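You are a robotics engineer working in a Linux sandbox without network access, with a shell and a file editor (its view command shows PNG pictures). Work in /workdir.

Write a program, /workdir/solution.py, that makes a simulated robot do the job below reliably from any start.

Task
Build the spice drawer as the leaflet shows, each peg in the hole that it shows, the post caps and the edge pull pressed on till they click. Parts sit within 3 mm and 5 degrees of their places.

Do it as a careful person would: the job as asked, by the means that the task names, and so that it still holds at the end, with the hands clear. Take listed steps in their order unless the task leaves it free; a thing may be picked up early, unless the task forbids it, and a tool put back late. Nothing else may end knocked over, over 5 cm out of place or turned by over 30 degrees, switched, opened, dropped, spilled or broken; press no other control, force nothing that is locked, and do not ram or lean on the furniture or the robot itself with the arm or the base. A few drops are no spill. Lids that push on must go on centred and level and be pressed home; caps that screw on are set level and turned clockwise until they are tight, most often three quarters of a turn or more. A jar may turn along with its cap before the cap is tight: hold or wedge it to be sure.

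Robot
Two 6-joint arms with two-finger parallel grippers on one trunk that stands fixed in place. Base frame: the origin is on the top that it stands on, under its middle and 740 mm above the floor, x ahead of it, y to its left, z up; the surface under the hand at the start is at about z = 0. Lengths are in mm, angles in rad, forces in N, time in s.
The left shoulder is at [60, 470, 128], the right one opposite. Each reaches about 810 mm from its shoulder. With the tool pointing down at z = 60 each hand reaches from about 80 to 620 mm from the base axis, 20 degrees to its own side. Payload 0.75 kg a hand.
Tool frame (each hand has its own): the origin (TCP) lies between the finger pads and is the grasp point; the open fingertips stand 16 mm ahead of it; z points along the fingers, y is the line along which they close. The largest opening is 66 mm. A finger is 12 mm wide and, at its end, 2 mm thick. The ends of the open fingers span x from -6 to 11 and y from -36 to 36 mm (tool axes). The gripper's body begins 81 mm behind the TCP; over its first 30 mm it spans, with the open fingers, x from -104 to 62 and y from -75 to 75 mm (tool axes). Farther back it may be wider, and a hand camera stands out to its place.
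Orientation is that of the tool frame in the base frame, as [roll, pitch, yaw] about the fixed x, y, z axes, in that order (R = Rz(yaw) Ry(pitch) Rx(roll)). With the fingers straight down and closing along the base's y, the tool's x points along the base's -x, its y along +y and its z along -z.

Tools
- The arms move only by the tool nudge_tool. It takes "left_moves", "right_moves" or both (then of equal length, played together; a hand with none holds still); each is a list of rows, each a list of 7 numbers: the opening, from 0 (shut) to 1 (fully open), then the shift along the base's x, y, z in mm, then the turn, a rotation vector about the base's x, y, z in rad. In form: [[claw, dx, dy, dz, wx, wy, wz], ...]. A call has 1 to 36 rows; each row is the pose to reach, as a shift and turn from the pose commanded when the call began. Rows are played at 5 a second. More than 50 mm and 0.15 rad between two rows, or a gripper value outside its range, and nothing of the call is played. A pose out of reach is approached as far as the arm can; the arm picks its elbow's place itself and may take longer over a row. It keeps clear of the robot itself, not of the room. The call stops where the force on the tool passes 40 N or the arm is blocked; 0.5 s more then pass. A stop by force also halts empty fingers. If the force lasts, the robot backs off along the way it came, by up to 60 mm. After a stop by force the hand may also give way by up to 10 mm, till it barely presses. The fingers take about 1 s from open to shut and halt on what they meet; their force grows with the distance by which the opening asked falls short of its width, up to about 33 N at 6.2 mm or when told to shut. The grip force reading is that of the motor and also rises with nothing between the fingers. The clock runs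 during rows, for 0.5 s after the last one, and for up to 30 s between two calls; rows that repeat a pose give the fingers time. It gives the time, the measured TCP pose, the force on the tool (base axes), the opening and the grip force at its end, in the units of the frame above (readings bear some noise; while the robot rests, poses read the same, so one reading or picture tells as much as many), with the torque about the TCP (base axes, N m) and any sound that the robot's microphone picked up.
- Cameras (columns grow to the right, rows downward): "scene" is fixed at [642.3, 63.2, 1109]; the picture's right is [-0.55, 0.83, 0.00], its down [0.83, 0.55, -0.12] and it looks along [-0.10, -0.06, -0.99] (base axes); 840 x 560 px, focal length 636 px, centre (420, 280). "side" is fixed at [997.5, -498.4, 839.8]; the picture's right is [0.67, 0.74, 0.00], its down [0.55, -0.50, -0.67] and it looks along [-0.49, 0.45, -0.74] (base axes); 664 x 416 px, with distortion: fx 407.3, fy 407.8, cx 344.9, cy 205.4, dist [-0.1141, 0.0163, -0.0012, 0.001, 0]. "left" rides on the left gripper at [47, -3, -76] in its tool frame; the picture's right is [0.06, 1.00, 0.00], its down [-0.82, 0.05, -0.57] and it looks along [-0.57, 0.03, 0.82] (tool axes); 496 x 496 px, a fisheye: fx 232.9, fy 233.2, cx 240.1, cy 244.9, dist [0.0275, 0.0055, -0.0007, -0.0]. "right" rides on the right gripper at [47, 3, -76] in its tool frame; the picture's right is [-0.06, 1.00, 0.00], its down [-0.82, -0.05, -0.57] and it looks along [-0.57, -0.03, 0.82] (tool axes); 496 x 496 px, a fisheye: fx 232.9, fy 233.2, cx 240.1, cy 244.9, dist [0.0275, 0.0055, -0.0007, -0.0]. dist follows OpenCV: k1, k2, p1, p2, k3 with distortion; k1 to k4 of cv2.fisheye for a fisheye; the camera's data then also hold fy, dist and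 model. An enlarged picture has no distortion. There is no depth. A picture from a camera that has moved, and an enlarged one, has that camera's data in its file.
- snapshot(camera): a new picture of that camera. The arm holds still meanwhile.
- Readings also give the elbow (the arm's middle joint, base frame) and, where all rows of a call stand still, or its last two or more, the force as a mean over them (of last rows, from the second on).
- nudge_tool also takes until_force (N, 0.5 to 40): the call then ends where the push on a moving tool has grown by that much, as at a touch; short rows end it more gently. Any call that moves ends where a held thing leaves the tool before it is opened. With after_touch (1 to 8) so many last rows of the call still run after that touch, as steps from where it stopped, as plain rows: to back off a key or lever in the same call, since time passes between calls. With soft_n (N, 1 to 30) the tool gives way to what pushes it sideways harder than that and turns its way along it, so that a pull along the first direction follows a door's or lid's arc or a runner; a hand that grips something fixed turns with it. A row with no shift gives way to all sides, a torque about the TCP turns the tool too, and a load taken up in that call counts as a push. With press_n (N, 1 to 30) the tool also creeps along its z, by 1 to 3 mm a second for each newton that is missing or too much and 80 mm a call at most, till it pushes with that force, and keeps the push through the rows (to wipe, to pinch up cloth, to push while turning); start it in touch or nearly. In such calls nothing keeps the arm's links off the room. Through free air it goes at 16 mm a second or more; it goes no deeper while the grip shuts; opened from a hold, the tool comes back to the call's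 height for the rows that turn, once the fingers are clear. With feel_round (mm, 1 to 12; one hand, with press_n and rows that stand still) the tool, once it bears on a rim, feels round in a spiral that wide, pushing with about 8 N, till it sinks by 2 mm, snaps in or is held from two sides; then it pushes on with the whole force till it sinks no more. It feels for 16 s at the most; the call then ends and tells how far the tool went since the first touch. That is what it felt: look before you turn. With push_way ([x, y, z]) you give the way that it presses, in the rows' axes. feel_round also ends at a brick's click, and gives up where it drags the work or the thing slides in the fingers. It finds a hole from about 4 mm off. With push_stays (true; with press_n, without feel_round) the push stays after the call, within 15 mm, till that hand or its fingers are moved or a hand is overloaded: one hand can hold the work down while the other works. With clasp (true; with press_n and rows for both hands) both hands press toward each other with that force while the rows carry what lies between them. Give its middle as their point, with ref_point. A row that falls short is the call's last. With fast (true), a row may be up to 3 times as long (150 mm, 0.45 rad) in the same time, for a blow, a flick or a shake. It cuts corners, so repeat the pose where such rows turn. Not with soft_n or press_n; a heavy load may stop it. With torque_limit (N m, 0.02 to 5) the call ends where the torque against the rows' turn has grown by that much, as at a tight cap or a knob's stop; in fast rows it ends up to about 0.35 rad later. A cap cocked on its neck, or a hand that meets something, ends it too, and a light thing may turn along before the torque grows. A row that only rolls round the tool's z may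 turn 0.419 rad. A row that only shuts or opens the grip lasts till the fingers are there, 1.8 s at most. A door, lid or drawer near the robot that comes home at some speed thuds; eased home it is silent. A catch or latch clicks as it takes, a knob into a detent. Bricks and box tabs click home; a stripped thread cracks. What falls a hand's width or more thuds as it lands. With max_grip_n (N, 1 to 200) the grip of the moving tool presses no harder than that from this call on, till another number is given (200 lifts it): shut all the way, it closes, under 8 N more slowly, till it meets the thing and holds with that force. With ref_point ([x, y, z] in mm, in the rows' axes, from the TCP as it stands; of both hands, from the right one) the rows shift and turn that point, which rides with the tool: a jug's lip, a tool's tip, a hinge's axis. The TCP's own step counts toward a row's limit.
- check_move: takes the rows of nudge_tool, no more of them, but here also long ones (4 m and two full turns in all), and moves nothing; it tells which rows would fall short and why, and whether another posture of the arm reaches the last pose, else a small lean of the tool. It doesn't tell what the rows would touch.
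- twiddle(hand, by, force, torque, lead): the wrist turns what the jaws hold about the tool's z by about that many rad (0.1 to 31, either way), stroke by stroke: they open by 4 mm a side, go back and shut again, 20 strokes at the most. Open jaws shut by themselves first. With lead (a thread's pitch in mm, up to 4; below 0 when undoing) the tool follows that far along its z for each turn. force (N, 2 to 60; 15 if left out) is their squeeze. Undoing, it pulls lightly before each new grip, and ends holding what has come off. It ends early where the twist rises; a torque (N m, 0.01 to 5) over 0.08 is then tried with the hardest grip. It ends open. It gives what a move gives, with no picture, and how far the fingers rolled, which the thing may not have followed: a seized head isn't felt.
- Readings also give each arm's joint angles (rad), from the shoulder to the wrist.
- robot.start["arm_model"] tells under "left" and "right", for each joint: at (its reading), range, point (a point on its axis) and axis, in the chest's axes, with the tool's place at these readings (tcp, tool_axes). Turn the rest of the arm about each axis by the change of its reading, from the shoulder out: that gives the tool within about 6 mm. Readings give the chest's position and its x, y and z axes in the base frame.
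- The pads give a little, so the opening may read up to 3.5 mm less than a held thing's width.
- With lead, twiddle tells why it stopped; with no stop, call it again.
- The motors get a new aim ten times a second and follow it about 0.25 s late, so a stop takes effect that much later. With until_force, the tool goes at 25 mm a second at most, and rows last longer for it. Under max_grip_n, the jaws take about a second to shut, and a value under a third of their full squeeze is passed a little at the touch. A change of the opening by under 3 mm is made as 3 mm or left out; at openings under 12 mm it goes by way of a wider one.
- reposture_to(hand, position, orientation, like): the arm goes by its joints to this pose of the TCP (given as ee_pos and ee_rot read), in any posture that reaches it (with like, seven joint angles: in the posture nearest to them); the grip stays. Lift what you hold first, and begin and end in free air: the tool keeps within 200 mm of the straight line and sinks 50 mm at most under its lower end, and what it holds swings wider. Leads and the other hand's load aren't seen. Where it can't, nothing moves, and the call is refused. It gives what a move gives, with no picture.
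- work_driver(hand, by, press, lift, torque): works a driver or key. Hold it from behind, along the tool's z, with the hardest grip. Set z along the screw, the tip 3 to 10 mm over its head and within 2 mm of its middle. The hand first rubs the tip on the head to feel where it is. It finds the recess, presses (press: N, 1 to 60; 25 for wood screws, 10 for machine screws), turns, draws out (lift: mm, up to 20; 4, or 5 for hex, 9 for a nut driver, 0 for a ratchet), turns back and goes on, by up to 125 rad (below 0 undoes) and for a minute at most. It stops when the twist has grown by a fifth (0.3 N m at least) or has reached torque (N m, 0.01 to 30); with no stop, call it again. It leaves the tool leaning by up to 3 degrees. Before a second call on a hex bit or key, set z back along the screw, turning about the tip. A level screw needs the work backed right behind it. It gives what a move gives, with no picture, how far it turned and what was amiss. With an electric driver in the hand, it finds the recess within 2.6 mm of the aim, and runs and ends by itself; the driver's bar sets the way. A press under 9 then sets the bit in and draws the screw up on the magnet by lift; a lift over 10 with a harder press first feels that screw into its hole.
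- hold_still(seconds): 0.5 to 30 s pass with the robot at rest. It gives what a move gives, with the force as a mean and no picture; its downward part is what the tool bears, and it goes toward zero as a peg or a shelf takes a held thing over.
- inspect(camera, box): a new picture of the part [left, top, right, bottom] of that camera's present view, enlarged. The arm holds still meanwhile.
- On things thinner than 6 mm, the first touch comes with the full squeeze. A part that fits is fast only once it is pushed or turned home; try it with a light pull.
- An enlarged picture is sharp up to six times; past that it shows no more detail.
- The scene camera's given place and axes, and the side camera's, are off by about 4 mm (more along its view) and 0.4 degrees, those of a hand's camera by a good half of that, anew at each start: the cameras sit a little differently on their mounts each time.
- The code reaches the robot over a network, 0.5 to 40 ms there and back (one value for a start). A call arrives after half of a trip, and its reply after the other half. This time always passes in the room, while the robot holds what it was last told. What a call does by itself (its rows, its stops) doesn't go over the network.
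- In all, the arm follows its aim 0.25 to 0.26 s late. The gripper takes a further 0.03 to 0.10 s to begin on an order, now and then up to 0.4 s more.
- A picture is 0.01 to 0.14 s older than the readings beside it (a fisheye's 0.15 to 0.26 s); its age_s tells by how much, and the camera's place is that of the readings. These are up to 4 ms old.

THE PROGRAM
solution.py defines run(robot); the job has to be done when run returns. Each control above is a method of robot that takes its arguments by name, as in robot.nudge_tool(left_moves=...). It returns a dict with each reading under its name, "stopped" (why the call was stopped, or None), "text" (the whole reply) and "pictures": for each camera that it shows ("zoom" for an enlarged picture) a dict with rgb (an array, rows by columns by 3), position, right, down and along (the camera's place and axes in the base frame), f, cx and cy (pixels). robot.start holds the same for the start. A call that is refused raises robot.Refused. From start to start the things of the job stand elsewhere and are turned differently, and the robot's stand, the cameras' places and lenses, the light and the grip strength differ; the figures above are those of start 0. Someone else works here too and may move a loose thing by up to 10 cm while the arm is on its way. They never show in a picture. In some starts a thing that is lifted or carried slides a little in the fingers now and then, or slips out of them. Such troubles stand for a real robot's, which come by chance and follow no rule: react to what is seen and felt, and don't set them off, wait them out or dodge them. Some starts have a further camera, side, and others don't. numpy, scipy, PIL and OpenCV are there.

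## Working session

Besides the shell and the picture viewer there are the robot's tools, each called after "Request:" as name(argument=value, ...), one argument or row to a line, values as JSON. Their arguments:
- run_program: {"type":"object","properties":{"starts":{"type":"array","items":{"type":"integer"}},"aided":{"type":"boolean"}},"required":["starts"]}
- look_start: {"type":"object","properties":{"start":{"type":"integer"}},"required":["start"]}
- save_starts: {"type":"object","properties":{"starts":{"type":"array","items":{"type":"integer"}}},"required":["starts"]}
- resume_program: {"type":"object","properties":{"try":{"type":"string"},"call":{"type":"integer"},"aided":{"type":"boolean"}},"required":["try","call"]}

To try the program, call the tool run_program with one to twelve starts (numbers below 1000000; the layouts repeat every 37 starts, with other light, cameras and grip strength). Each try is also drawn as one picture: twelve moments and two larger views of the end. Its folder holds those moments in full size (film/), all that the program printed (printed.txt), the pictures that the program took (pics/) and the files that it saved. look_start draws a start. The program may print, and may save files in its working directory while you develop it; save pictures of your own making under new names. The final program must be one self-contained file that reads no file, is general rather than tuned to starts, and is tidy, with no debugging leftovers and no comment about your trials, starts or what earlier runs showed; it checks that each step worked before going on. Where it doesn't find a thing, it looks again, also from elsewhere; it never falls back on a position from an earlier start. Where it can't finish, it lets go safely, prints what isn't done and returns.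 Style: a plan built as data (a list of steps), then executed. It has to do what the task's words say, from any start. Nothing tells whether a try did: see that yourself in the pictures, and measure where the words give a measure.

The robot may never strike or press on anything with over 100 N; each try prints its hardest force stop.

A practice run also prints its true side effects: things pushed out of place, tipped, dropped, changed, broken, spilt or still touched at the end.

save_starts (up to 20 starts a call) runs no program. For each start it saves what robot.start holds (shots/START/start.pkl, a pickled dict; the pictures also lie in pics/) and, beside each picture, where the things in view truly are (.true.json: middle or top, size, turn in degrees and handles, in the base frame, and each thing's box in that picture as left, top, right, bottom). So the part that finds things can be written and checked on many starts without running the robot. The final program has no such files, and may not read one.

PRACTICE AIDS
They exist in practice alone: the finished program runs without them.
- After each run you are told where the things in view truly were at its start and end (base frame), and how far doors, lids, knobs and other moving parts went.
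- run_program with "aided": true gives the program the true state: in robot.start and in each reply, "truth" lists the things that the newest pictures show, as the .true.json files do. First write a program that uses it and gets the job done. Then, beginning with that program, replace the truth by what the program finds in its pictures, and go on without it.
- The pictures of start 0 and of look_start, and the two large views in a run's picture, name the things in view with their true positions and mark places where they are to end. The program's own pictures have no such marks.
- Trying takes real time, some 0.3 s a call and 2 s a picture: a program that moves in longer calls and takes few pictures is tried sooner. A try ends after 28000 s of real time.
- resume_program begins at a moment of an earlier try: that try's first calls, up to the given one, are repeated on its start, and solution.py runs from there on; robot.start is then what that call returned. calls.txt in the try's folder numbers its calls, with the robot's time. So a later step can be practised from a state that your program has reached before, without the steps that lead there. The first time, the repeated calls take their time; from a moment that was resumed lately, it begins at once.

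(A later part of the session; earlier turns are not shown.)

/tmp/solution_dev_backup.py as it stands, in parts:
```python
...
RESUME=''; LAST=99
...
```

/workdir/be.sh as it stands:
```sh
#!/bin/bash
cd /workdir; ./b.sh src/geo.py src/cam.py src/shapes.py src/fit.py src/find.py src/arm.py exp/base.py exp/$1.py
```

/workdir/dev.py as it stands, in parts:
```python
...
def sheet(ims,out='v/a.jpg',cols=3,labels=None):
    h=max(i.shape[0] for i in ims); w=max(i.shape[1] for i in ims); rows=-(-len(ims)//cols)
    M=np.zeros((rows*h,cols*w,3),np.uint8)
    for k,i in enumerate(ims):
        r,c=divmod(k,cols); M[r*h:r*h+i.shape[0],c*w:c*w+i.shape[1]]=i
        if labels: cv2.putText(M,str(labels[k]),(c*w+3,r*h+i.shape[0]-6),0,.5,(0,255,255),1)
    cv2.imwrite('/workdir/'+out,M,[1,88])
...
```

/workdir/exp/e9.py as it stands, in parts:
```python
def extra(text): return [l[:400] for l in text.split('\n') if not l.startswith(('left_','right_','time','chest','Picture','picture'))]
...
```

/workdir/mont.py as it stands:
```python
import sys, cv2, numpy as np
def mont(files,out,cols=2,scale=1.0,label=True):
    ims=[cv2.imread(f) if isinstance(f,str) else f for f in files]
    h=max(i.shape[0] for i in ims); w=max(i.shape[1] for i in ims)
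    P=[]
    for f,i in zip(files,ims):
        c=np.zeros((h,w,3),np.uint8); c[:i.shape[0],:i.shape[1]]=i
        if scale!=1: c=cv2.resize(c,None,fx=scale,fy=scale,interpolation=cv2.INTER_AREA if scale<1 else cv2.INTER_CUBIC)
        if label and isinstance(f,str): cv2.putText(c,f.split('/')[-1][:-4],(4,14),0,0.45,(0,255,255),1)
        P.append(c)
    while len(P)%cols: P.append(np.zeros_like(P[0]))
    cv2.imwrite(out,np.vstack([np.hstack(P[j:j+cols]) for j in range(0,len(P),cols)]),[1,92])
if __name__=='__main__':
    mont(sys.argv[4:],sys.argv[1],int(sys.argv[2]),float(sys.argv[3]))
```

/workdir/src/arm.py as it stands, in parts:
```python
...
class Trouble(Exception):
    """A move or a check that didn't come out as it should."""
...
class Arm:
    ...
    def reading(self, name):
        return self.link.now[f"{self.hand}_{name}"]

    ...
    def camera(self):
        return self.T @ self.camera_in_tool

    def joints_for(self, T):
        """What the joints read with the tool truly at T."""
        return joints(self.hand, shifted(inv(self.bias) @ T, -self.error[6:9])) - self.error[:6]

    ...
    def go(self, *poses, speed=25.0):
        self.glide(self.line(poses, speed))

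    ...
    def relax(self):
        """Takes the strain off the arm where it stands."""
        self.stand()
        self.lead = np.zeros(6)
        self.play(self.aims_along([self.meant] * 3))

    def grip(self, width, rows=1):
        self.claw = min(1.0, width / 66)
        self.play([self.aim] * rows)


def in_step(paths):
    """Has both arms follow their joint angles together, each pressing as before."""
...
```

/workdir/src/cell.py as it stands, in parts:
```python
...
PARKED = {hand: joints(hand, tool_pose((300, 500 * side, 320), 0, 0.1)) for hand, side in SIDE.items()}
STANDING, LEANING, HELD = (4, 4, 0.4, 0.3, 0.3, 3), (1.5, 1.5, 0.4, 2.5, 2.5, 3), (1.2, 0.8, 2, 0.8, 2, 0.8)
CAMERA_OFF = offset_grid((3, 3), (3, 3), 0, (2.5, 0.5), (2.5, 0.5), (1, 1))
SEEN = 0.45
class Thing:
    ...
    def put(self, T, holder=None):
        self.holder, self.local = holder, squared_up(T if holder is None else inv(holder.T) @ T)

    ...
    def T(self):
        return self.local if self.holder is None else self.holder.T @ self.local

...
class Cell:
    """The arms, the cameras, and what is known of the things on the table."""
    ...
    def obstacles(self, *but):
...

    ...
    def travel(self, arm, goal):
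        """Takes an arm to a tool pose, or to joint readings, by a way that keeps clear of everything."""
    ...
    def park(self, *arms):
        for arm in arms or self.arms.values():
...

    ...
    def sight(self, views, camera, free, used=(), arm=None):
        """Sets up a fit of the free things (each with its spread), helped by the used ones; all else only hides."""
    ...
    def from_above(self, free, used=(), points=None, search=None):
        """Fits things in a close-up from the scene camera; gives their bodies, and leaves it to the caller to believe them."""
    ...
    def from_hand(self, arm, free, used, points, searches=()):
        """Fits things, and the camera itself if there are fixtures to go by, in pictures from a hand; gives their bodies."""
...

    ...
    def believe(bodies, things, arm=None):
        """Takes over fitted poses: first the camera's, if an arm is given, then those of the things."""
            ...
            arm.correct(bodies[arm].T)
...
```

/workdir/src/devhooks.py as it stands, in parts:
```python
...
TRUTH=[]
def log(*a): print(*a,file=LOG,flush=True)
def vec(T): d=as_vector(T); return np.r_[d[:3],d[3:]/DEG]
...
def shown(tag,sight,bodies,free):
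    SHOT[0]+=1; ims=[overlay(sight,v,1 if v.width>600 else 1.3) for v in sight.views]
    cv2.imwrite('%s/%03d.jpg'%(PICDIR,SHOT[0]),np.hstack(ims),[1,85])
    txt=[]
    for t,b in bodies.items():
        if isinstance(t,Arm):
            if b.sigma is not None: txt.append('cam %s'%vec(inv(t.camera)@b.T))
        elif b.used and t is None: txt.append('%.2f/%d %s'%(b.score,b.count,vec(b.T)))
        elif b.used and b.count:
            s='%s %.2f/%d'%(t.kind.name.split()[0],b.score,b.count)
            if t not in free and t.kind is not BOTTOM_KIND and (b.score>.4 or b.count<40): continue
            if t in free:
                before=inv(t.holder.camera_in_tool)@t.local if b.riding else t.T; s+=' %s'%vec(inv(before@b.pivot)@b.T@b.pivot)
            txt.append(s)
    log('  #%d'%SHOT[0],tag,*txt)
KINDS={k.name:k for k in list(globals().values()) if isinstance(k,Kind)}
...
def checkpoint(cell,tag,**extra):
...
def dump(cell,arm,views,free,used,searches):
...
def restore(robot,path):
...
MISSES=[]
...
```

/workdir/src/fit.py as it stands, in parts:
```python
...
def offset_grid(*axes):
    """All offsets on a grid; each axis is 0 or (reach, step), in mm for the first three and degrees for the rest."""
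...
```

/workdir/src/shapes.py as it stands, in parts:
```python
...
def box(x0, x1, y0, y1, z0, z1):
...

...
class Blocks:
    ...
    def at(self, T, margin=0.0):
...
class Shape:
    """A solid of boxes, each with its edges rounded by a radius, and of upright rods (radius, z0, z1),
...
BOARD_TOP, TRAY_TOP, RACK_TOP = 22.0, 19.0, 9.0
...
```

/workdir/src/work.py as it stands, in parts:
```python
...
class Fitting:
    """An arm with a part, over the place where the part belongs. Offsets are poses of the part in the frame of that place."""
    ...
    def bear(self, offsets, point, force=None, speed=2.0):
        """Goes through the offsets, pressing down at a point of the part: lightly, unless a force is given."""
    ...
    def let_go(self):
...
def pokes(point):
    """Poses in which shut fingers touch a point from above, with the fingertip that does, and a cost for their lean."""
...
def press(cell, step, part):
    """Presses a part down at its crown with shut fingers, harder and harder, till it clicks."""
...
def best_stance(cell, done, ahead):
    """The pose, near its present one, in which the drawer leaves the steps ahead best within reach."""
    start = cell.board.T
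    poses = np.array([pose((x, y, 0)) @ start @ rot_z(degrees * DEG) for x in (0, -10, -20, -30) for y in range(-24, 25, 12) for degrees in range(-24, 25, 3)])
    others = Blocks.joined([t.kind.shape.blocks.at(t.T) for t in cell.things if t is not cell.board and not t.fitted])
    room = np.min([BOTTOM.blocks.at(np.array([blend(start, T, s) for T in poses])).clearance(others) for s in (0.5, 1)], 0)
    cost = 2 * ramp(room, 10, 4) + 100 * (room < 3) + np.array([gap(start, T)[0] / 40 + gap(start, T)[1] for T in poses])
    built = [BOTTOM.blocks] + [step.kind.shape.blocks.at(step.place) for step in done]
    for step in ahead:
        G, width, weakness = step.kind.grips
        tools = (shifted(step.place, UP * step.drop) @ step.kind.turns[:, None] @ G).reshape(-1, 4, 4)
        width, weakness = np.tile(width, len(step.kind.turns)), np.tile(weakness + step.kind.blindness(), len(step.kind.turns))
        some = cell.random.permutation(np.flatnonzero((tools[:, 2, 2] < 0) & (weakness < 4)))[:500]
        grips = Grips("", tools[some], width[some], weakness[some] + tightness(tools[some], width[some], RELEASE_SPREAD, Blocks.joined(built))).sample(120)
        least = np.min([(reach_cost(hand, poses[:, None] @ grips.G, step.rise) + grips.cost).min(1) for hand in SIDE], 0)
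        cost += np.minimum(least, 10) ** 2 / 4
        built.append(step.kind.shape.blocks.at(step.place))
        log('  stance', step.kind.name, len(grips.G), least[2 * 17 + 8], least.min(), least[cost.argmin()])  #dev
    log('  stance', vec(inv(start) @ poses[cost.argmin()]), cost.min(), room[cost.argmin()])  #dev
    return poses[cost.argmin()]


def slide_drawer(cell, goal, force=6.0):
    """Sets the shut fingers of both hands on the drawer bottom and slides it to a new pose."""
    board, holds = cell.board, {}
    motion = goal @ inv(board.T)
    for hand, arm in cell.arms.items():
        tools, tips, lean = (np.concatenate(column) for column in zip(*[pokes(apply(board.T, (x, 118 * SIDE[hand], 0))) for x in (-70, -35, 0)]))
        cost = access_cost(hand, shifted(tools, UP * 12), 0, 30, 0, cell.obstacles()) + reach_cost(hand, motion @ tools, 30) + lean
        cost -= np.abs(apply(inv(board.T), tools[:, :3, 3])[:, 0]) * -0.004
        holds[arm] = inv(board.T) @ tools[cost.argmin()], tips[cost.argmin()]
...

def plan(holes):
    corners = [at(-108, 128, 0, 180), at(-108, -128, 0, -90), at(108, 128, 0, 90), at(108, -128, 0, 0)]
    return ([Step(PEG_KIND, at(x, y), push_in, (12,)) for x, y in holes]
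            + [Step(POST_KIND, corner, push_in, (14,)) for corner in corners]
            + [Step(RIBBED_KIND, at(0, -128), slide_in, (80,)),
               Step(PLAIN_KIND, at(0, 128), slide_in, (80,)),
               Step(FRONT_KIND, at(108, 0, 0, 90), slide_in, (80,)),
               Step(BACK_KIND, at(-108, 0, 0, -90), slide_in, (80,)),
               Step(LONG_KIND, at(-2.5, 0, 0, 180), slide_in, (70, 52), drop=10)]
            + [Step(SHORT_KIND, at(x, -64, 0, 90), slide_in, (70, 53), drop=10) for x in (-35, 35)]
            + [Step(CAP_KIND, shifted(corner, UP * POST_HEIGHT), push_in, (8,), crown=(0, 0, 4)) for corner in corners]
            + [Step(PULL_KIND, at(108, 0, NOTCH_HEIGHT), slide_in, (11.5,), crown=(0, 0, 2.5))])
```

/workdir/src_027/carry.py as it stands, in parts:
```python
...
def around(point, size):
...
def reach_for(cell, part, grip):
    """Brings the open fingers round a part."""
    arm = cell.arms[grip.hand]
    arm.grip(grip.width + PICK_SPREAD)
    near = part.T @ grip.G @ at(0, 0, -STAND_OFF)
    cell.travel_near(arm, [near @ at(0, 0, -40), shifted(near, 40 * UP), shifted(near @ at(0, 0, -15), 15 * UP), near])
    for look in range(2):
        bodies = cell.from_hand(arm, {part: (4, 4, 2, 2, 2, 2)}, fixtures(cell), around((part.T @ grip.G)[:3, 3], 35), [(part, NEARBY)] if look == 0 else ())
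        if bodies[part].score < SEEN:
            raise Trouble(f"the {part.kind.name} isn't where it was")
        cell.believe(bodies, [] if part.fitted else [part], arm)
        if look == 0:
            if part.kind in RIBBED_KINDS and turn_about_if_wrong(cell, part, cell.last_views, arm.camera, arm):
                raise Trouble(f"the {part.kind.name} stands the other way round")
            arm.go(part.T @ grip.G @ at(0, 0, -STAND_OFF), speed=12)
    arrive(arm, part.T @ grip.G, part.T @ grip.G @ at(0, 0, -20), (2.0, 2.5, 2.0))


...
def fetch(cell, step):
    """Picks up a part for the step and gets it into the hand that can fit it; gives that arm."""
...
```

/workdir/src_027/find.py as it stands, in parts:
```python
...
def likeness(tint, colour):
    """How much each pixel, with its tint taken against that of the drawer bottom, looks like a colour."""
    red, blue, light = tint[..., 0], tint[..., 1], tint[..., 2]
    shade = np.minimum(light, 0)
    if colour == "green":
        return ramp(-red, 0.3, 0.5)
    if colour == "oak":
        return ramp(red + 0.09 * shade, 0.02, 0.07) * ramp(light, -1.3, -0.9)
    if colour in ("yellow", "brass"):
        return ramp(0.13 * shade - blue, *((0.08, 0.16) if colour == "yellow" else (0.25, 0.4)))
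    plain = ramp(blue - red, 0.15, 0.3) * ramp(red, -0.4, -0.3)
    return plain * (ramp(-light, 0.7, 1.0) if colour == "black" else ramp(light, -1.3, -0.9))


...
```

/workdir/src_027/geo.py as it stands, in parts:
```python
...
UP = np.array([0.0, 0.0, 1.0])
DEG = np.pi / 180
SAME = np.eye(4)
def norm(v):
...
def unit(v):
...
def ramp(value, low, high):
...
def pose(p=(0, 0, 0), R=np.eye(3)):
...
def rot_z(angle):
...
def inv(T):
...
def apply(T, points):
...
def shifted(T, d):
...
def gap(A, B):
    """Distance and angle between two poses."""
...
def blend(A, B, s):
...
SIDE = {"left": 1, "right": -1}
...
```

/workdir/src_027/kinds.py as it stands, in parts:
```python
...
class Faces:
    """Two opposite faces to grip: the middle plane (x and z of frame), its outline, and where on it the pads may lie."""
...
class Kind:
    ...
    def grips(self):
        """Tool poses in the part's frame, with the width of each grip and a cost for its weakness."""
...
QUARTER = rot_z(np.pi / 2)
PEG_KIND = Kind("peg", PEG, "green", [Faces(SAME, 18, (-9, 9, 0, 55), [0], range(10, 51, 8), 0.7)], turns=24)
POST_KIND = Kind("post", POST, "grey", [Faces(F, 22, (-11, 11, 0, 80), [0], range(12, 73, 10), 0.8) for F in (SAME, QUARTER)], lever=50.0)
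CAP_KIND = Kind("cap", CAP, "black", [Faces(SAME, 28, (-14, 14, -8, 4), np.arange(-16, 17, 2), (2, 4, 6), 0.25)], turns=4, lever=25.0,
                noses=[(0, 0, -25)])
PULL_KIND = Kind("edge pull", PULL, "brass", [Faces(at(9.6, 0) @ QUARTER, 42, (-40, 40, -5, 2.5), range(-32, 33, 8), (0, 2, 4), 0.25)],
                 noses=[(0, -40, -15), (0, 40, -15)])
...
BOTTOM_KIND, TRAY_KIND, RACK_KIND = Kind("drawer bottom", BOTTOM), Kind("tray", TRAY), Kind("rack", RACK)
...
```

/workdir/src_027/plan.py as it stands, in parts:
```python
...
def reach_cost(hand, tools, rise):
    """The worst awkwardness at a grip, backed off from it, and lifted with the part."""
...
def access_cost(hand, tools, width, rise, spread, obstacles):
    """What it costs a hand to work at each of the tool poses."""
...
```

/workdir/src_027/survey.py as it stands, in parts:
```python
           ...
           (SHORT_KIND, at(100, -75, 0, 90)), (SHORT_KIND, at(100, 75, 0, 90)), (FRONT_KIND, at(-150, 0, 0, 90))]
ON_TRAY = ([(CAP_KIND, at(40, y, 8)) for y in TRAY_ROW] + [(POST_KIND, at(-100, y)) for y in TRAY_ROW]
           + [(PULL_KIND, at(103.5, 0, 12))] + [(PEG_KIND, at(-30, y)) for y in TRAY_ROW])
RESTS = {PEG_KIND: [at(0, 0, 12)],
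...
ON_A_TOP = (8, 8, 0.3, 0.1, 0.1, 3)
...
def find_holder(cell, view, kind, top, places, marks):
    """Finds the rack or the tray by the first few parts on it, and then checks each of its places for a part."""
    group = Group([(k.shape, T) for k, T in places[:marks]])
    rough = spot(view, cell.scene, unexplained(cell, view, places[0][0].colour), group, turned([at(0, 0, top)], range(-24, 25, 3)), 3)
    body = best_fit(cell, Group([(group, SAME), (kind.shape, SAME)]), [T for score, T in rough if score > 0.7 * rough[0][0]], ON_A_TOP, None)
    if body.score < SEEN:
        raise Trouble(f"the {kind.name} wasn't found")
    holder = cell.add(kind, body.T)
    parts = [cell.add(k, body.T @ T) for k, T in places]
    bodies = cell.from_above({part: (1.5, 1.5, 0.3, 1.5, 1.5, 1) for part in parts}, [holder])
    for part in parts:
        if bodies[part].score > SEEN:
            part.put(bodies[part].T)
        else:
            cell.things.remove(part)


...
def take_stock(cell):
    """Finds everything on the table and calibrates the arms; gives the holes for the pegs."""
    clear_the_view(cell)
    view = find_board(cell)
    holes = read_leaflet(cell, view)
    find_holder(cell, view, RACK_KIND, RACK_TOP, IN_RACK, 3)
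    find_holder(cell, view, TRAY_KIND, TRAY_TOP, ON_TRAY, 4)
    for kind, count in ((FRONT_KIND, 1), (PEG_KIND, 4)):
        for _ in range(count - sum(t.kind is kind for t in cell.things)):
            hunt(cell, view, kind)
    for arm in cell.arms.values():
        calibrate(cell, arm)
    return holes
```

View /workdir/v/a.jpg

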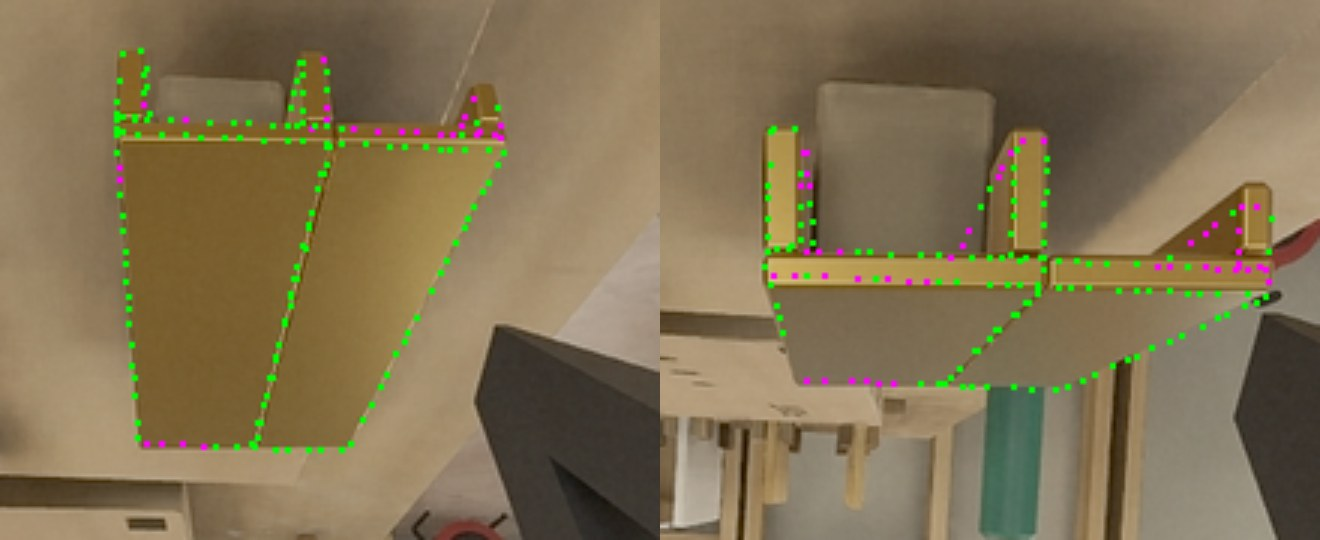

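```bash
cd /workdir; python3 - <<'E'
s=open('src/shapes.py').read()
a=s.index('PULL = '); b=s.index('FRONT = ')
s=s[:a]+'''PULL = Shape([box(x0, x1, -40, 40, z0, z1) for x0, x1, z0, z1 in [(-11.2, 11.17, 0.03, 2.6), (11.23, 29.4, 0.03, 2.6), (-11.2, -8.5, -9.8, -0.03),
                                                                  (8.5, 11.2, -9.8, -0.03), (27, 29.4, -6, -0.03)]], rounding=0.5, spacing=0.5)
'''+s[b:]
open('src/shapes.py','w').write(s)
s=open('src/kinds.py').read()
s=s.replace("Faces(SAME, 28, (-14, 14, -8, 4)","Faces(SAME, 28.5, (-14, 14, -8, 4)")
s=s.replace("Faces(at(9.6, 0) @ QUARTER, 42, (-40, 40, -5, 2.5)","Faces(at(9.1, 0) @ QUARTER, 40.6, (-40, 40, -6, 2.6)")
open('src/kinds.py','w').write(s)
s=open('src/survey.py').read()
s=s.replace("(PULL_KIND, at(103.5, 0, 12))","(PULL_KIND, at(105, 0, 17.2))").replace("at(40, y, 8))","at(40, y, 8.1))")
s=s.replace("find_holder(cell, view, TRAY_KIND, TRAY_TOP, ON_TRAY, 4)","find_holder(cell, view, TRAY_KIND, TRAY_TOP, ON_TRAY, 8)")
s=s.replace('''    bodies = cell.from_above({part: (1.5, 1.5, 0.3, 1.5, 1.5, 1) for part in parts}, [holder])
    for part in parts:
        if bodies[part].score > SEEN:
            part.put(bodies[part].T)
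        else:
            cell.things.remove(part)
''','''    bodies = cell.from_above({part: (1, 1, 0.2, 0.3, 0.3, 1) for part in parts}, [holder])
    for part in parts:
        if bodies[part].score > SEEN:
            part.put(bodies[part].T)
        else:
            cell.things.remove(part)
''')
open('src/survey.py','w').write(s)
s=open('src/find.py').read()
s=s.replace('''return plain * (ramp(-light, 0.7, 1.0) if colour == "black" else ramp(light, -1.3, -0.9))''','''return plain if colour == "black" else plain * ramp(light, -1.3, -0.9)''')
open('src/find.py','w').write(s)
s=open('src/carry.py').read()
s=s.replace("{part: (4, 4, 2, 2, 2, 2)}","{part: LEANING if part.kind in (PEG_KIND, POST_KIND) else STANDING}")
open('src/carry.py','w').write(s)
s=open('src/cell.py').read()
s=s.replace("(4, 4, 0.4, 0.3, 0.3, 3), (1.5, 1.5, 0.4, 2.5, 2.5, 3)","(4, 4, 0.4, 1.0, 0.3, 3), (3, 3, 0.4, 2, 2, 3)")
open('src/cell.py','w').write(s)

s=open('src/work.py').read()
a=s.index('def slide_drawer'); b=s.index('def plan(holes)')
s=s[:a]+'''def hook(cell, arm, goal):
    """Sets a corner of the shut fingers into the back socket on the arm's side; gives the tool's pose on the board and that fingertip."""
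    board, socket = cell.board, np.array([-108, 128 * SIDE[arm.hand], 0])
    tools, tips, lean = pokes(apply(board.T, socket))
    cost = access_cost(arm.hand, shifted(tools, UP * 8), 0, 30, 0, cell.obstacles()) + reach_cost(arm.hand, goal @ inv(board.T) @ tools, 30)
    best = np.argmin(cost + np.abs(lean - 0.6) + 0.3 * np.abs(np.sin(2 * np.arctan2(*(inv(board.T) @ tools)[:, :2, 1].T))))
    hold, tip = inv(board.T) @ tools[best], tips[best]
    log(' hook', arm.hand, cost[best], lean[best], tip)  #dev
    arm.grip(0)
    cell.travel(arm, board.T @ shifted(hold, UP * 35))
    arm.go(board.T @ shifted(hold, UP * 15), speed=8)
    cell.believe(cell.from_hand(arm, {}, [board] + [t for t in cell.things if t.fitted], around(apply(board.T, socket), 40)), [], arm)
    arm.go(board.T @ shifted(hold, UP * 3), speed=4)
    for aside in (0, 3, 3j, -3, -3j, 6, 6j, -6, -6j):
        arm.bear([board.T @ shifted(hold, (aside.real, aside.imag, -4))], 1.5, tip)
        log('  touch', apply(inv(board.T) @ arm.T, tip) - socket, np.array(arm.reading('wrist_force')))  #dev
        if apply(inv(board.T) @ arm.T, tip)[2] < -2:
            return shifted(inv(board.T) @ arm.T, -2 * UP), tip
    raise Trouble("the fingertips didn't find the socket")


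def slide_drawer(cell, goal):
    """Hooks a hand into each back socket and slides the drawer bottom to a new pose."""
    board = cell.board
    holds = {arm: hook(cell, arm, goal) for arm in cell.arms.values()}
    meant, aim = board.T, goal
    for _ in range(4):
        way = np.array([blend(meant, aim, s) for s in np.linspace(0, 1, int(gap(meant, aim)[1] / DEG + gap(meant, aim)[0] / 4) + 5)[1:]] + [aim])
        in_step({arm: arm.joints_for(way @ hold) for arm, (hold, _) in holds.items()})
        now, meant_to = (np.array([apply(arm.T if T is None else T @ hold, tip) for arm, (hold, tip) in holds.items()]) for T in (None, aim))
        board.put(shifted(aim @ rot_z(np.cross(unit(meant_to[0] - meant_to[1]), unit(now[0] - now[1]))[2]), (now - meant_to).mean(0) * (1, 1, 0)))
        log('  slid', vec(inv(goal) @ board.T), now[:, 2], [np.array(arm.reading('wrist_force')) for arm in holds])  #dev
        if gap(board.T, goal)[0] < 5 and gap(board.T, goal)[1] < 2 * DEG:
            break
        meant, aim = aim, aim @ inv(board.T) @ goal
    for arm in holds:
        arm.relax()
    for arm in holds:
        arm.go(shifted(arm.T, UP * 40), speed=8)
    cell.park()
    cell.believe(cell.from_above({board: ON_A_TOP}, search=offset_grid((12, 1.5), (12, 1.5), 0, 0, 0, (8, 0.7))), [board])
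    log('  slid', vec(inv(goal) @ board.T))  #dev


'''+s[b:]
s=s.replace("slide_in, (11.5,), crown=(0, 0, 2.5))","slide_in, (10,), crown=(0, 0, 2.6))")
s=s.replace("        log('  stance', step.kind.name, len(grips.G), least[2 * 17 + 8], least.min(), least[cost.argmin()])  #dev\n","")
open('src/work.py','w').write(s)
s=open('src/devhooks.py').read()
s=s.replace('''            txt.append(s)
''','''                W=(sight.camera.T@b.T) if b.riding else b.T; s+=truly(t,W)
            txt.append(s)
''')
s+='''def truly(t,W):
    same=[x for x in TRUTH if t.kind.name in x['name']]
    if not same: return ''
    m=apply(W,t.kind.shape.middle); x=min(same,key=lambda x:norm(x['centre']-m))
    return ' err%s'%(m-x['centre'])
'''
open('src/devhooks.py','w').write(s)
E
cat > exp/run2.py <<'E'

def run(robot):
    try:
        if RESUME: cell,extra=restore(robot,RESUME); holes,first=extra['holes'],extra['next']
        else:
            cell=Cell(robot); holes=take_stock(cell); first=0; checkpoint(cell,'00',holes=holes,next=0)
        steps=plan(holes); order=[None]+[steps[i] for i in (4,6,7,15,10,19,17,18)]
        for i,step in list(enumerate(order))[first:LAST]:
            if step is None: slide_drawer(cell,best_stance(cell,[],steps[4:]))
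            else:
                log('STEP',i,step.kind.name,step.place[:2,3])
                arm=fetch(cell,step); job=Fitting(cell,arm,step)
                step.how(job); job.let_go()
                cell.from_hand(arm,{job.part:(2,2,3,2,2,3)},[cell.board]+[t for t in cell.things if t.fitted],around(apply(arm.T,(0,0,45)),40))
                if step.crown: press(cell,step,job.part)
                cell.park(arm)
                b=cell.from_above({cell.board:ON_A_TOP}); cell.believe(b,[cell.board])
            checkpoint(cell,'%02d'%(i+1),holes=holes,next=i+1)
    except Exception: log(traceback.format_exc())
    pickle.dump(MISSES,open('misses.pkl','wb'))
E
./bd.sh run2
```

```text
(no output)
```

Request:
run_program(
  starts=[39,41,40],
  aided=true,
)

```text
start 39: the program ran to its end; ended at 110 s after 55 calls; force stops 0; side effects: dr base is still touched; picture: runs/030_start39/film.png
truly, at the start (base frame, mm): drawer bottom middle [504.0, 0.0, 11.0], turned 94.0 degrees; corner post middle [410.0, 194.0, 52.0], turned 90.0 degrees; corner post middle [410.0, 248.0, 52.0], turned 90.0 degrees; corner post middle [410.0, 302.0, 52.0], turned 90.0 degrees; corner post middle [410.0, 356.0, 52.0], turned 90.0 degrees; jar peg middle [666.0, 59.0, 34.0], turned -40.0 degrees; jar peg middle [480.0, 248.0, 41.0], turned 90.0 degrees; jar peg middle [480.0, 302.0, 41.0], turned 90.0 degrees; jar peg middle [258.0, 272.0, 34.0], turned -9.0 degrees; short divider middle [625.0, -410.0, 36.0], turned 90.0 degrees; short divider middle [625.0, -260.0, 36.0], turned 90.0 degrees; long divider middle [572.0, -335.0, 36.0], turned 90.0 degrees; plain side panel middle [525.0, -335.0, 44.0], turned 90.0 degrees; ribbed side panel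 middle [477.0, -335.0, 44.0], turned 90.0 degrees; back panel middle [427.0, -335.0, 44.0], turned 90.0 degrees; oak front panel middle [372.0, -335.0, 44.0], turned 90.0 degrees
truly, at the end (base frame, mm): drawer bottom middle [504.0, 0.0, 11.0], turned 94.0 degrees; corner post middle [410.0, 194.0, 52.0], turned 90.0 degrees; corner post middle [410.0, 248.0, 52.0], turned 90.0 degrees; corner post middle [410.0, 302.0, 52.0], turned 90.0 degrees; corner post middle [410.0, 356.0, 52.0], turned 90.0 degrees; jar peg middle [666.0, 59.0, 34.0], turned -40.0 degrees; jar peg middle [480.0, 248.0, 41.0], turned 90.0 degrees; jar peg middle [480.0, 302.0, 41.0], turned 90.0 degrees; jar peg middle [258.0, 272.0, 34.0], turned -9.0 degrees; short divider middle [625.0, -410.0, 36.0], turned 90.0 degrees; short divider middle [625.0, -260.0, 36.0], turned 90.0 degrees; long divider middle [572.0, -335.0, 36.0], turned 90.0 degrees; plain side panel middle [525.0, -335.0, 44.0], turned 90.0 degrees; ribbed side panel middle [477.0, -335.0, 44.0], turned 90.0 degrees; back panel middle [427.0, -335.0, 44.0], turned 90.0 degrees; oak front panel middle [372.0, -335.0, 44.0], turned 90.0 degrees

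start 41: the program ran to its end; ended at 372 s after 192 calls; force stops 0; side effects: dr cap2 is still touched; picture: runs/030_start41/film.png
truly, at the start (base frame, mm): drawer bottom middle [530.0, -11.0, 11.0], turned 82.0 degrees; corner post middle [410.0, 194.0, 52.0], turned 90.0 degrees; corner post middle [410.0, 248.0, 52.0], turned 90.0 degrees; corner post middle [410.0, 302.0, 52.0], turned 90.0 degrees; corner post middle [410.0, 356.0, 52.0], turned 90.0 degrees; jar peg middle [671.0, 181.0, 34.0], turned -162.0 degrees; jar peg middle [480.0, 248.0, 41.0], turned 90.0 degrees; jar peg middle [480.0, 302.0, 41.0], turned 90.0 degrees; jar peg middle [549.0, 436.0, 34.0], turned -15.0 degrees; short divider middle [625.0, -410.0, 36.0], turned 90.0 degrees; short divider middle [625.0, -260.0, 36.0], turned 90.0 degrees; long divider middle [572.0, -335.0, 36.0], turned 90.0 degrees; plain side panel middle [525.0, -335.0, 44.0], turned 90.0 degrees; ribbed side panel middle [477.0, -335.0, 44.0], turned 90.0 degrees; back panel middle [427.0, -335.0, 44.0], turned 90.0 degrees; oak front panel middle [289.0, -324.0, 41.0], turned 161.0 degrees
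truly, at the end (base frame, mm): drawer bottom middle [504.0, -12.0, 11.0], turned 66.0 degrees; corner post middle [460.0, 148.0, 55.0], turned -114.0 degrees; corner post middle [410.0, 248.0, 52.0], turned 90.0 degrees; corner post middle [550.0, -173.0, 55.0], turned 66.0 degrees; corner post middle [656.0, 60.0, 55.0], turned 156.0 degrees; jar peg middle [671.0, 181.0, 34.0], turned -162.0 degrees; jar peg middle [480.0, 248.0, 41.0], turned 90.0 degrees; jar peg middle [480.0, 302.0, 41.0], turned 90.0 degrees; jar peg middle [549.0, 436.0, 34.0], turned -15.0 degrees; short divider middle [625.0, -410.0, 36.0], turned 90.0 degrees; short divider middle [625.0, -260.0, 36.0], turned 90.0 degrees; long divider middle [572.0, -335.0, 36.0], turned 90.0 degrees; plain side panel middle [525.0, -335.0, 44.0], turned 90.0 degrees; ribbed side panel middle [477.0, -335.0, 44.0], turned 90.0 degrees; back panel middle [427.0, -335.0, 44.0], turned 90.0 degrees; oak front panel middle [289.0, -324.0, 41.0], turned 161.0 degrees

start 40: the program ran to its end; ended at 759 s after 428 calls; force stops 2, the hardest at 42 N; side effects: none; picture: runs/030_start40/film.png
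truly, at the start (base frame, mm): drawer bottom middle [503.0, 19.0, 11.0], turned 91.0 degrees; corner post middle [407.0, 249.0, 52.0], turned 90.0 degrees; corner post middle [407.0, 303.0, 52.0], turned 90.0 degrees; corner post middle [407.0, 357.0, 52.0], turned 90.0 degrees; corner post middle [407.0, 411.0, 52.0], turned 90.0 degrees; jar peg middle [482.0, 205.0, 34.0], turned 113.0 degrees; jar peg middle [477.0, 303.0, 41.0], turned 90.0 degrees; jar peg middle [477.0, 357.0, 41.0], turned 90.0 degrees; jar peg middle [670.0, 172.0, 34.0], turned 148.0 degrees; short divider middle [625.0, -360.0, 36.0], turned 90.0 degrees; short divider middle [625.0, -210.0, 36.0], turned 90.0 degrees; long divider middle [572.0, -285.0, 36.0], turned 90.0 degrees; plain side panel middle [525.0, -285.0, 44.0], turned 90.0 degrees; ribbed side panel middle [478.0, -285.0, 44.0], turned 90.0 degrees; back panel middle [428.0, -285.0, 44.0], turned 90.0 degrees; oak front panel middle [292.0, -322.0, 11.0], turned -98.0 degrees
truly, at the end (base frame, mm): drawer bottom middle [495.0, 16.0, 11.0], turned 98.0 degrees; corner post middle [333.0, 85.0, 11.0], turned -32.0 degrees; corner post middle [651.0, 129.0, 11.0], turned -140.0 degrees; corner post middle [407.0, 356.0, 52.0], turned 90.0 degrees; corner post middle [620.0, -96.0, 55.0], turned 98.0 degrees; jar peg middle [418.0, 161.0, 9.0], turned 84.0 degrees; jar peg middle [478.0, 302.0, 41.0], turned 90.0 degrees; jar peg middle [478.0, 356.0, 41.0], turned 90.0 degrees; jar peg middle [670.0, 172.0, 34.0], turned 148.0 degrees; short divider middle [625.0, -360.0, 36.0], turned 90.0 degrees; short divider middle [625.0, -210.0, 36.0], turned 90.0 degrees; long divider middle [572.0, -285.0, 36.0], turned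 90.0 degrees; plain side panel middle [525.0, -285.0, 44.0], turned 90.0 degrees; ribbed side panel middle [478.0, -285.0, 44.0], turned 90.0 degrees; back panel middle [428.0, -288.0, 44.0], turned 90.0 degrees; oak front panel middle [593.0, 39.0, 57.0], turned 99.0 degrees
```

```bash
cd /workdir; sed -n '/checkpoint 00/,$p' runs/030_start39/log.txt | cut -c1-200 | head -24; echo; sed -n '/checkpoint 00/,/STEP 1/p' runs/030_start41/log.txt | cut -c1-200;  sed -n '/STEP 4/,$p' runs/030_start41/log.txt | cut -c1-200
```

```text
== checkpoint 00 call 36 robot time 74.1 real 72 cpu 17
  stance [-31.7 -21.6   0.    0.   -0.  -24. ] 7.120203113558217 10.0
 hook left 0.00795524699748358 0.49415926535897936 [-5.  0. 16.]
  #20 hand left drawer 0.94/272 cam [ 0.3 -0.3 -0.1  0.2  0.   0. ]
  touch [-0.   0.9 -2.3] [-2.1  3.9 12.3]
 hook right 0.013813816152520118 0.6341592653589794 [-5.  0. 16.]
  #21 hand right drawer 0.87/103 cam [ 1.7 -0.4 -0.8  0.2  0.3  0. ]
  touch [-0.  -1.1 -1.3] [-4.7 -2.2 11.6]
  touch [ 1.3  1.7 -0.7] [-6.9 -6.   9. ]
  touch [ 1.3  2.3 -0.7] [-5.8 -5.9 11.1]
  touch [-1.7  0.6 -2. ] [2.1 2.2 0.3]
Traceback (most recent call last):
  File "solution.py", line 2075, in run
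    if step is None: slide_drawer(cell,best_stance(cell,[],steps[4:]))
                     ~~~~~~~~~~~~^^^^^^^^^^^^^^^^^^^^^^^^^^^^^^^^^^^^^
  File "solution.py", line 1965, in slide_drawer
    in_step({arm: arm.joints_for(way @ hold) for arm, (hold, _) in holds.items()})
    ~~~~~~~^^^^^^^^^^^^^^^^^^^^^^^^^^^^^^^^^^^^^^^^^^^^^^^^^^^^^^^^^^^^^^^^^^^^^^^
  File "solution.py", line 1271, in in_step
    reply = next(iter(paths)).link.call("nudge_tool", **{arm.hand + "_moves": arm.rows(aims[arm]) for arm in paths})
  File "solution.py", line 1067, in call
    raise Trouble(f"{name} was refused: {refusal}") from None
<run_path>.Trouble: nudge_tool was refused: the rows must be a list of 1 to 36 entries


== checkpoint 00 call 40 robot time 78.1 real 80 cpu 21
  stance [-28.  -16.1  -0.    0.   -0.  -18. ] 9.336194358522281 10.0
 hook left 0.007955324970386117 0.49415926535897936 [-5.  0. 16.]
  #23 hand left drawer 0.90/267 cam [-0.7  0.6 -0.4  0.2 -0.2 -0.2]
  touch [-0.5 -0.  -1.1] [-0.3  2.5 11.1]
  touch [ 1.9 -0.1 -0.9] [-4.8  2.9  4.8]
  touch [ 0.2  2.2 -1.8] [ 2.8 -1.7  0.3]
  touch [-0.7  3.  -2.2] [ 4.3 -1.8  0.6]
 hook right 0.007955216977984441 0.49415926535897936 [-5.  0. 16.]
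  #24 hand right drawer 0.94/105 cam [ 0.1  0.5  0.1 -0.1  0.1 -0.2]
  touch [-0.5 -0.7 -1.4] [-4.7 -2.1 11.8]
  touch [ 0.1  0.4 -1.4] [-6.8 -4.2  6.5]
  touch [ 0.7  3.7 -1.3] [-4.8 -6.1  7.5]
  touch [-1.4  2.  -1.8] [2.5 2.4 3. ]
  touch [-2.2  0.2 -1.9] [1.  3.5 1.3]
  touch [ 0.4  3.  -1.2] [-6.9 -2.9  5.8]
  touch [ 0.8  4.7 -1. ] [-4.5 -4.7  6.5]
  touch [-4.9 -0.1 -2.9] [3.3 2.9 1.1]
  slid [12.6 -3.9  0.   0.   0.   7. ] [18.8 20.9] [array([-7.4,  3.3,  4.1]), array([ 5.9, -6.5,  4.1])]
  slid [ 1.6  0.1  0.  -0.  -0.  -0.5] [19.  19.9] [array([-5.7,  2.3,  2.9]), array([  0.6, -12.1,   5.8])]
  #25 above drawer 0.79/790 [-1.4 11.3 -0.   0.   0.   1.4] err[2.5 7.8 3.6]
  slid [ 0.2 11.4 -0.   0.   0.   1. ]
== checkpoint 01 call 73 robot time 147.2 real 142 cpu 26
STEP 1 post [-108.  128.]
STEP 4 cap [-108.  128.]
 route 3.8 [553.7 310.3  27.1] [('l', array([ 4.4, -0. , 11.8]), 'h-0 p0.26 r0')]
  #44 hand left drawer 0.93/45 cap 0.83/259 [-0.4 -0.   0.1 -0.1 -0.  -0.2] cam [ 1.   1.   0.4  0.  -0.1 -0. ]
  #45 hand left drawer 0.90/17 cap 0.82/262 [ 0.1  0.1  0.1 -0.1 -0.  -0. ] cam [-0.6  0.4  0.6 -0.  -0.1 -0.1]
  closed l 27.6 off [ 1.6  1.4 -0.6 -0.4  0.2 -0. ] F 33.0
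   miss l [-1.4 -0.3  3.9] [-3. -8. -0.  2.  4. -5.]
  #46 hand left drawer 0.88/444 cap 0.70/392 [ 0.8 -0.1  1.1  0.1  1.7 -0.3] cam [-0.2  0.3  0.9  0.1 -0.  -0. ]
   look [ 1.5 -0.3 21.1] tilt [ 0.3  1.8 -0.2] F [-0.2  0.   0.8] call 184
   near [ 0.2  1.2 11.4] tilt [0.1 0.2 0.1] F [ 3.5 -3.3 -0.1] call 185
   rub [-0.9  0.8  8.5] tilt [-0.1 -0.1  0.3] F [ 2.7 -1.1  4.4] call 186
   rub [-2.2 -1.9  8.6] tilt [-0.2  0.1 -0.4] F [ 1.8 -1.8  5.9] call 187
   rub [-1.5 -2.3  8.5] tilt [-0.1  0.3 -0.3] F [ 2.1 -2.1  3.3] call 188
   rub [-1.4 -4.3  9.6] tilt [-0.2  0.4 -0.4] F [ 1.3 -1.4  3.1] call 189
   rub [-0.7 -1.   8.3] tilt [ 0.2  0.2 -0. ] F [ 2.8 -2.6  3. ] call 190
   rub [-0.4 -0.6  7.8] tilt [ 0.   0.  -0.1] F [ 1.9 -1.3  1.8] call 192
Traceback (most recent call last):
  File "solution.py", line 2079, in run
    step.how(job); job.let_go()
    ~~~~~~~~^^^^^
  File "solution.py", line 1843, in push_in
    job.rub(nose, at(0, 0, ledge), [[at(radius * p.real, radius * p.imag) for p in ring] + [SAME] for radius in (1.5, 3, 4.5, 6, 8)])
    ~~~~~~~^^^^^^^^^^^^^^^^^^^^^^^^^^^^^^^^^^^^^^^^^^^^^^^^^^^^^^^^^^^^^^^^^^^^^^^^^^^^^^^^^^^^^^^^^^^^^^^^^^^^^^^^^^^^^^^^^^^^^^^^^^
  File "solution.py", line 1819, in rub
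    raise Trouble(f"the {self.part.kind.name} didn't find its way in")
<run_path>.Trouble: the cap didn't find its way in
```

```bash
cd /workdir; sed -n '/checkpoint 00/,/STEP 2/p' runs/030_start40/log.txt | cut -c1-200
```

```text
== checkpoint 00 call 38 robot time 78.1 real 81 cpu 22
  stance [-30.    0.6  -0.    0.    0.   18. ] 5.789839004131847 10.0
 hook left 0.007955257047293893 0.49415926535897936 [-5.  0. 16.]
  #21 hand left drawer 0.64/61 cam [ 0.   0.9 -0.   0.4  0.1 -0.1]
  touch [-0.3  0.9 -0.9] [-1.7  1.   9.4]
  touch [ 2.4 -2.5 -1.9] [-2.4 -0.4  7.2]
  touch [-0.1  0.2 -1. ] [ 2.5 -5.8  2. ]
  touch [-2.  -1.4 -0.9] [ 0.6  0.1 -0.1]
  touch [-0.6 -4.1 -2.3] [-2.8  3.8  2.8]
 hook right 0.007955257047293893 0.49415926535897936 [-5.  0. 16.]
  #22 hand right drawer 0.96/98 cam [-0.6 -0.6 -0.2  0.2 -0.2 -0. ]
  touch [ 0.6 -0.9 -2. ] [-2.1 -4.6 10.9]
  slid [-1.9  7.5 -0.  -0.   0.  -1.4] [15.5 18.8] [array([-1.1,  3.3, -0.4]), array([-5.5,  3.7,  1.6])]
  slid [-2.7  4.5 -0.   0.   0.  -0.5] [16.3 19.3] [array([-1.5,  2.7,  0. ]), array([-7.8,  2.7,  2.7])]
  slid [-0.6 -1.2  0.   0.  -0.   0.3] [16.4 19.7] [array([-1.8,  4.4, -0.2]), array([-7.2,  3.5,  2. ])]
  #23 above drawer 0.27/722 [12.6 -4.5 -0.  -0.   0.  -6.6] err[-6.4  6.6  3.6]
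  slid [12.  -5.7 -0.  -0.   0.  -6.3]
== checkpoint 01 call 66 robot time 136.9 real 134 cpu 26
STEP 1 post [-108.  128.]
 route 0.0 [408.6 254.6  19. ] [('l', array([-0. , -1.6, 37.8]), 'h90 p0.26 r0')]
  #24 hand left drawer 0.32/105 post 0.91/272 [ 0.   1.6 -0.   0.3  0.1 -0.1] err[1.7 7.  0.1] cam [-0.   1.4  0.8  0.1 -0.3  0. ]
  #25 hand left post 0.86/285 [ 0.1  0.2 -0.  -0.2 -0.   0. ] err[1.7 7.3 0.1] cam [0.3 1.  0.2 0.2 0.  0.1]
  closed l 21.1 off [-0.3  0.8 -1.  -0.1 -0.   0.1] F 32.8
  #26 hand left drawer 0.31/387 post 0.87/318 [-1.   0.1  0.9  0.2  0.2 -0.1] err[-0.8 -0.9  0.9] cam [-2.2  1.7  1.9 -0.9 -0.7 -1.8]
   look [ 4.9  3.3 28.8] tilt [ 0.8 -1.8  0.6] F [ 0.1 -0.4  0.3] call 82
   near [ 0.3 -0.3 17.5] tilt [-0.2 -0.1  0. ] F [ 1.3 -0.5  0.6] call 83
   rub [ 0.2 -0.1 14.7] tilt [ 0.2 -0.   0. ] F [ 0.6  0.7 10.2] call 84
   rub [ 0.9 -1.7 14.6] tilt [ 0.1  0.1 -0.1] F [-2.6  1.9  2.7] call 85
   rub [ 0.3 -1.7 14.6] tilt [-0.1 -0.3  0.3] F [-3.8  3.7  6.4] call 86
   rub [ 2.1 -0.1 14.5] tilt [-0.1 -0.4 -0. ] F [-3.3  2.9  5.5] call 87
   rub [ 4.8 -2.7  8.7] tilt [-1.  -0.6 -0.5] F [-2.8  1.3 -0.3] call 88
   home [ 5.4 -3.6  0.6] tilt [-0.3 -0.2 -0.1] F [-0.4  1.6 12. ] call 89
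  #27 hand left drawer 0.37/443 post 0.90/255 [ 1.  -0.1 -1.5  0.   0.7  1.1] err[ 6.6 -3.7 -1.3] cam [ 3.4  2.8  4.   0.3  2.3 -2.3]
  #28 above drawer 0.26/738 [ 1.1 -0.2 -0.  -0.  -0.  -0.4] err[-5.2  6.7  3.6]
== checkpoint 02 call 96 robot time 201.9 real 198 cpu 29
STEP 2 post [108. 128.]
```

```bash
cd /workdir; sed -n '/STEP 4/,$p' runs/030_start40/log.txt | cut -c1-170 | grep -v "^  #" | head -60; ./py - <<'E'
from dev import *
sheet([cv2.imread('runs/030_start41/seen/046.jpg')],cols=1)
E
```

```text
STEP 4 cap [-108.  128.]
 route 3.8 [548.5 417.8  27.2] [('l', array([-0. , -4.4, 11.8]), 'h-90 p0.26 r0')]
  closed l 27.7 off [-0.1  1.3 -0.7 -0.2  0.1 -0.1] F 33.1
   look [ 3.2 -7.4 23.1] tilt [-1.7 -0.9  3.8] F [-1.3  1.2  0.5] call 179
   near [-1.3 -0.   9.5] tilt [-0.3  0.6  0.2] F [-0.2  1.   0.3] call 180
   rub [-0.4 -0.5  4.5] tilt [-0.2  0.1 -0.3] F [ 2.3 -1.3  0.3] call 181
   home [-1.7 -1.4 -5.8] tilt [-0.4  0.5 -0.1] F [ 0.4 -0.5  1.4] call 182
 press left 0.0 0.0
   press 5 True [-2.2 -1.2 -7.2] [-0.7  1.4 -0.3] False
   press 10 True [ -3.6  -2.  -11.7] [-0.2 -0.7  1.5] False
   press 15 True [ -6.3  -3.4 -18.9] [-0.5  1.6  0.4] False
   press 20 True [ -8.8  -5.  -24.7] [-1.4  1.   0.4] False
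   press 25 True [-10.   -5.3 -28.8] [ 0.5 -0.6  1.2] False
   press 30 True [-12.3  -7.6 -35.4] [0.5 0.7 0.5] False
   press 35 True [-14.1  -8.6 -40.1] [-1.4  0.1  1.2] False
== checkpoint 05 call 206 robot time 379.1 real 366 cpu 45
STEP 5 oak front panel [108.   0.]
 route 5.5 [ 332.7 -319.9   10.1] [('r', array([ 0., 25., 35.]), 'h-90 p1.57 r0'), ('l', array([52.8,  0. , 64.2]), 'h180 p0.92 r1')]
  ribs oak front panel [93.6 40.2]
  closed r 14.2 off [-0.6 -1.1  0.5  0.1  0.  -0.2] F 33.6
  closed l 15.7 off [-0.4 -0.3  1.   0.2 -0.2  0.2] F 31.9
   miss l [ 3.3 -1.3  2.5] [ -1.   6. -14.   1.  -9.  -6.]
   look [-1.   2.3 91.2] tilt [0.1 2.2 1.7] F [ 5.8 -3.6  0.7] call 242
   near [-2.1 -1.7 86.5] tilt [-0.7  2.7  0.3] F [-3.1  1.5  0.3] call 243
   rub [-0.5  0.7 72.4] tilt [ 0.5  2.1 -0.2] F [-3.4  1.2 -0.3] call 244
   look [ 2.8  1.3 72.6] tilt [0.3 2.1 0.5] F [ 2.6 -0.9  0.8] call 247
   near2 [ 3.  -0.8 81.2] tilt [0.3 2.1 0.5] F [ 2.6 -0.9  0.8] call 247
   rub [ 4.  -0.9 79.1] tilt [-0.2  1.5 -0. ] F [-1.7  1.2  0.1] call 248
   rub [ 4.7 -0.7 74.9] tilt [0.4 1.1 0.2] F [ 4.6 -1.3 -0.3] call 249
   look [ 0.6  1.3 72.1] tilt [-0.1  0.2  0.2] F [-5.2  2.5  0.2] call 252
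   home [ 0.9  2.5 -4.5] tilt [ 0.5 -0.5  0. ] F [ 0.3 -0.4  0.3] call 253
   look [ 0.4  0.9 -2.3] tilt [ 0.4 -0.6  0. ] F [ 0.3 -0.4  0.3] call 255
== checkpoint 06 call 262 robot time 480.5 real 468 cpu 53
STEP 6 edge pull [108.   0.]
 route 7.3 [614.2 336.3  36.2] [('l', array([ 9.1, 36.2,  4.2]), 'h-90 p0.79 r1')]
  closed l 40.6 off [ 0.8 -0.6 -2.3  0.  -0.3  0. ] F 32.8
   miss l [ 1.4 -0.8  5.6] [ -1.  -3. -10.   2.  -2.  -3.]
   look [-1.8  4.5 20.1] tilt [-6.   0.2  1.5] F [ 6.8 -3.6 -1.4] call 277
   near [ 1.1 -0.9 11.3] tilt [-6.9 -0.1  0.2] F [-4.2  3.3 -0.1] call 278
   rub [-1.6  0.1  0.9] tilt [-6.6  0.8 -0.1] F [-2.8  2.4  2.4] call 279
   look [0.7 3.9 4.7] tilt [-5.7 -2.   0. ] F [ 5.9 -3.4 -1.7] call 282
   near2 [ 0.6  4.3 12.7] tilt [-5.7 -2.   0. ] F [ 5.9 -3.4 -1.7] call 282
   rub [1.3 4.7 7.6] tilt [-4.1  0.   0. ] F [-4.5  2.5  1.6] call 283
   rub [-0.3  4.7  6.8] tilt [-3.7  0.1 -0.1] F [ 5.4 -2.4 -0.3] call 284
   look [0.7 0.4 2. ] tilt [-0.8 -1.3 -0. ] F [-3.7  2.5  1.3] call 287
   home [-0.4 -0.2  2.1] tilt [-0.2  0.1  0. ] F [-2.5  3.6  4.2] call 288
   look [0.6 0.9 2.8] tilt [-0.4  0.1 -0.2] F [-2.5  3.6  4.2] call 290
 press left 1.6554615646448554 1.2800000000000002
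   press 5 True [1.2 0.5 4.4] [-0.1  0.2 10.7] False
   press 10 True [0.2 0.4 4.4] [ 2.7 -3.  14.5] False
   press 15 True [-1.2  0.5  4.4] [ 3.  -3.8 19.5] False
   press 20 True [-2.5  0.5  4.1] [ 4.2 -5.7 26.3] False
   press 25 True [-5.1  0.4  4.2] [ 2.6 -5.3 30.9] False
   ! 307 nudge_tool ["left joints allow a turn about the tool's z of: [3.316, -2.618]", 'stops so far: 1, the hardest at 42 N', 'stopped in row 4 (left hand): the force o
   press 30 False [-7.   0.4  5.8] [ 1.4 -0.8  1.1] False
   miss l [ 2.8 -2.6 18.4] [  1. -11. -26.  -7.   4.  13.]
== checkpoint 07 call 314 robot time 557.5 real 554 cpu 64
STEP 7 cap [108. 128.]
 route 3.8 [549.5 255.   27.1] [('l', array([ 0. ,  3.7, 10.8]), 'h-90 p0.65 r0')]
   miss l [-1.8  0.3 -3.3] [-1.  3.  6.  1. -1.  1.]
```

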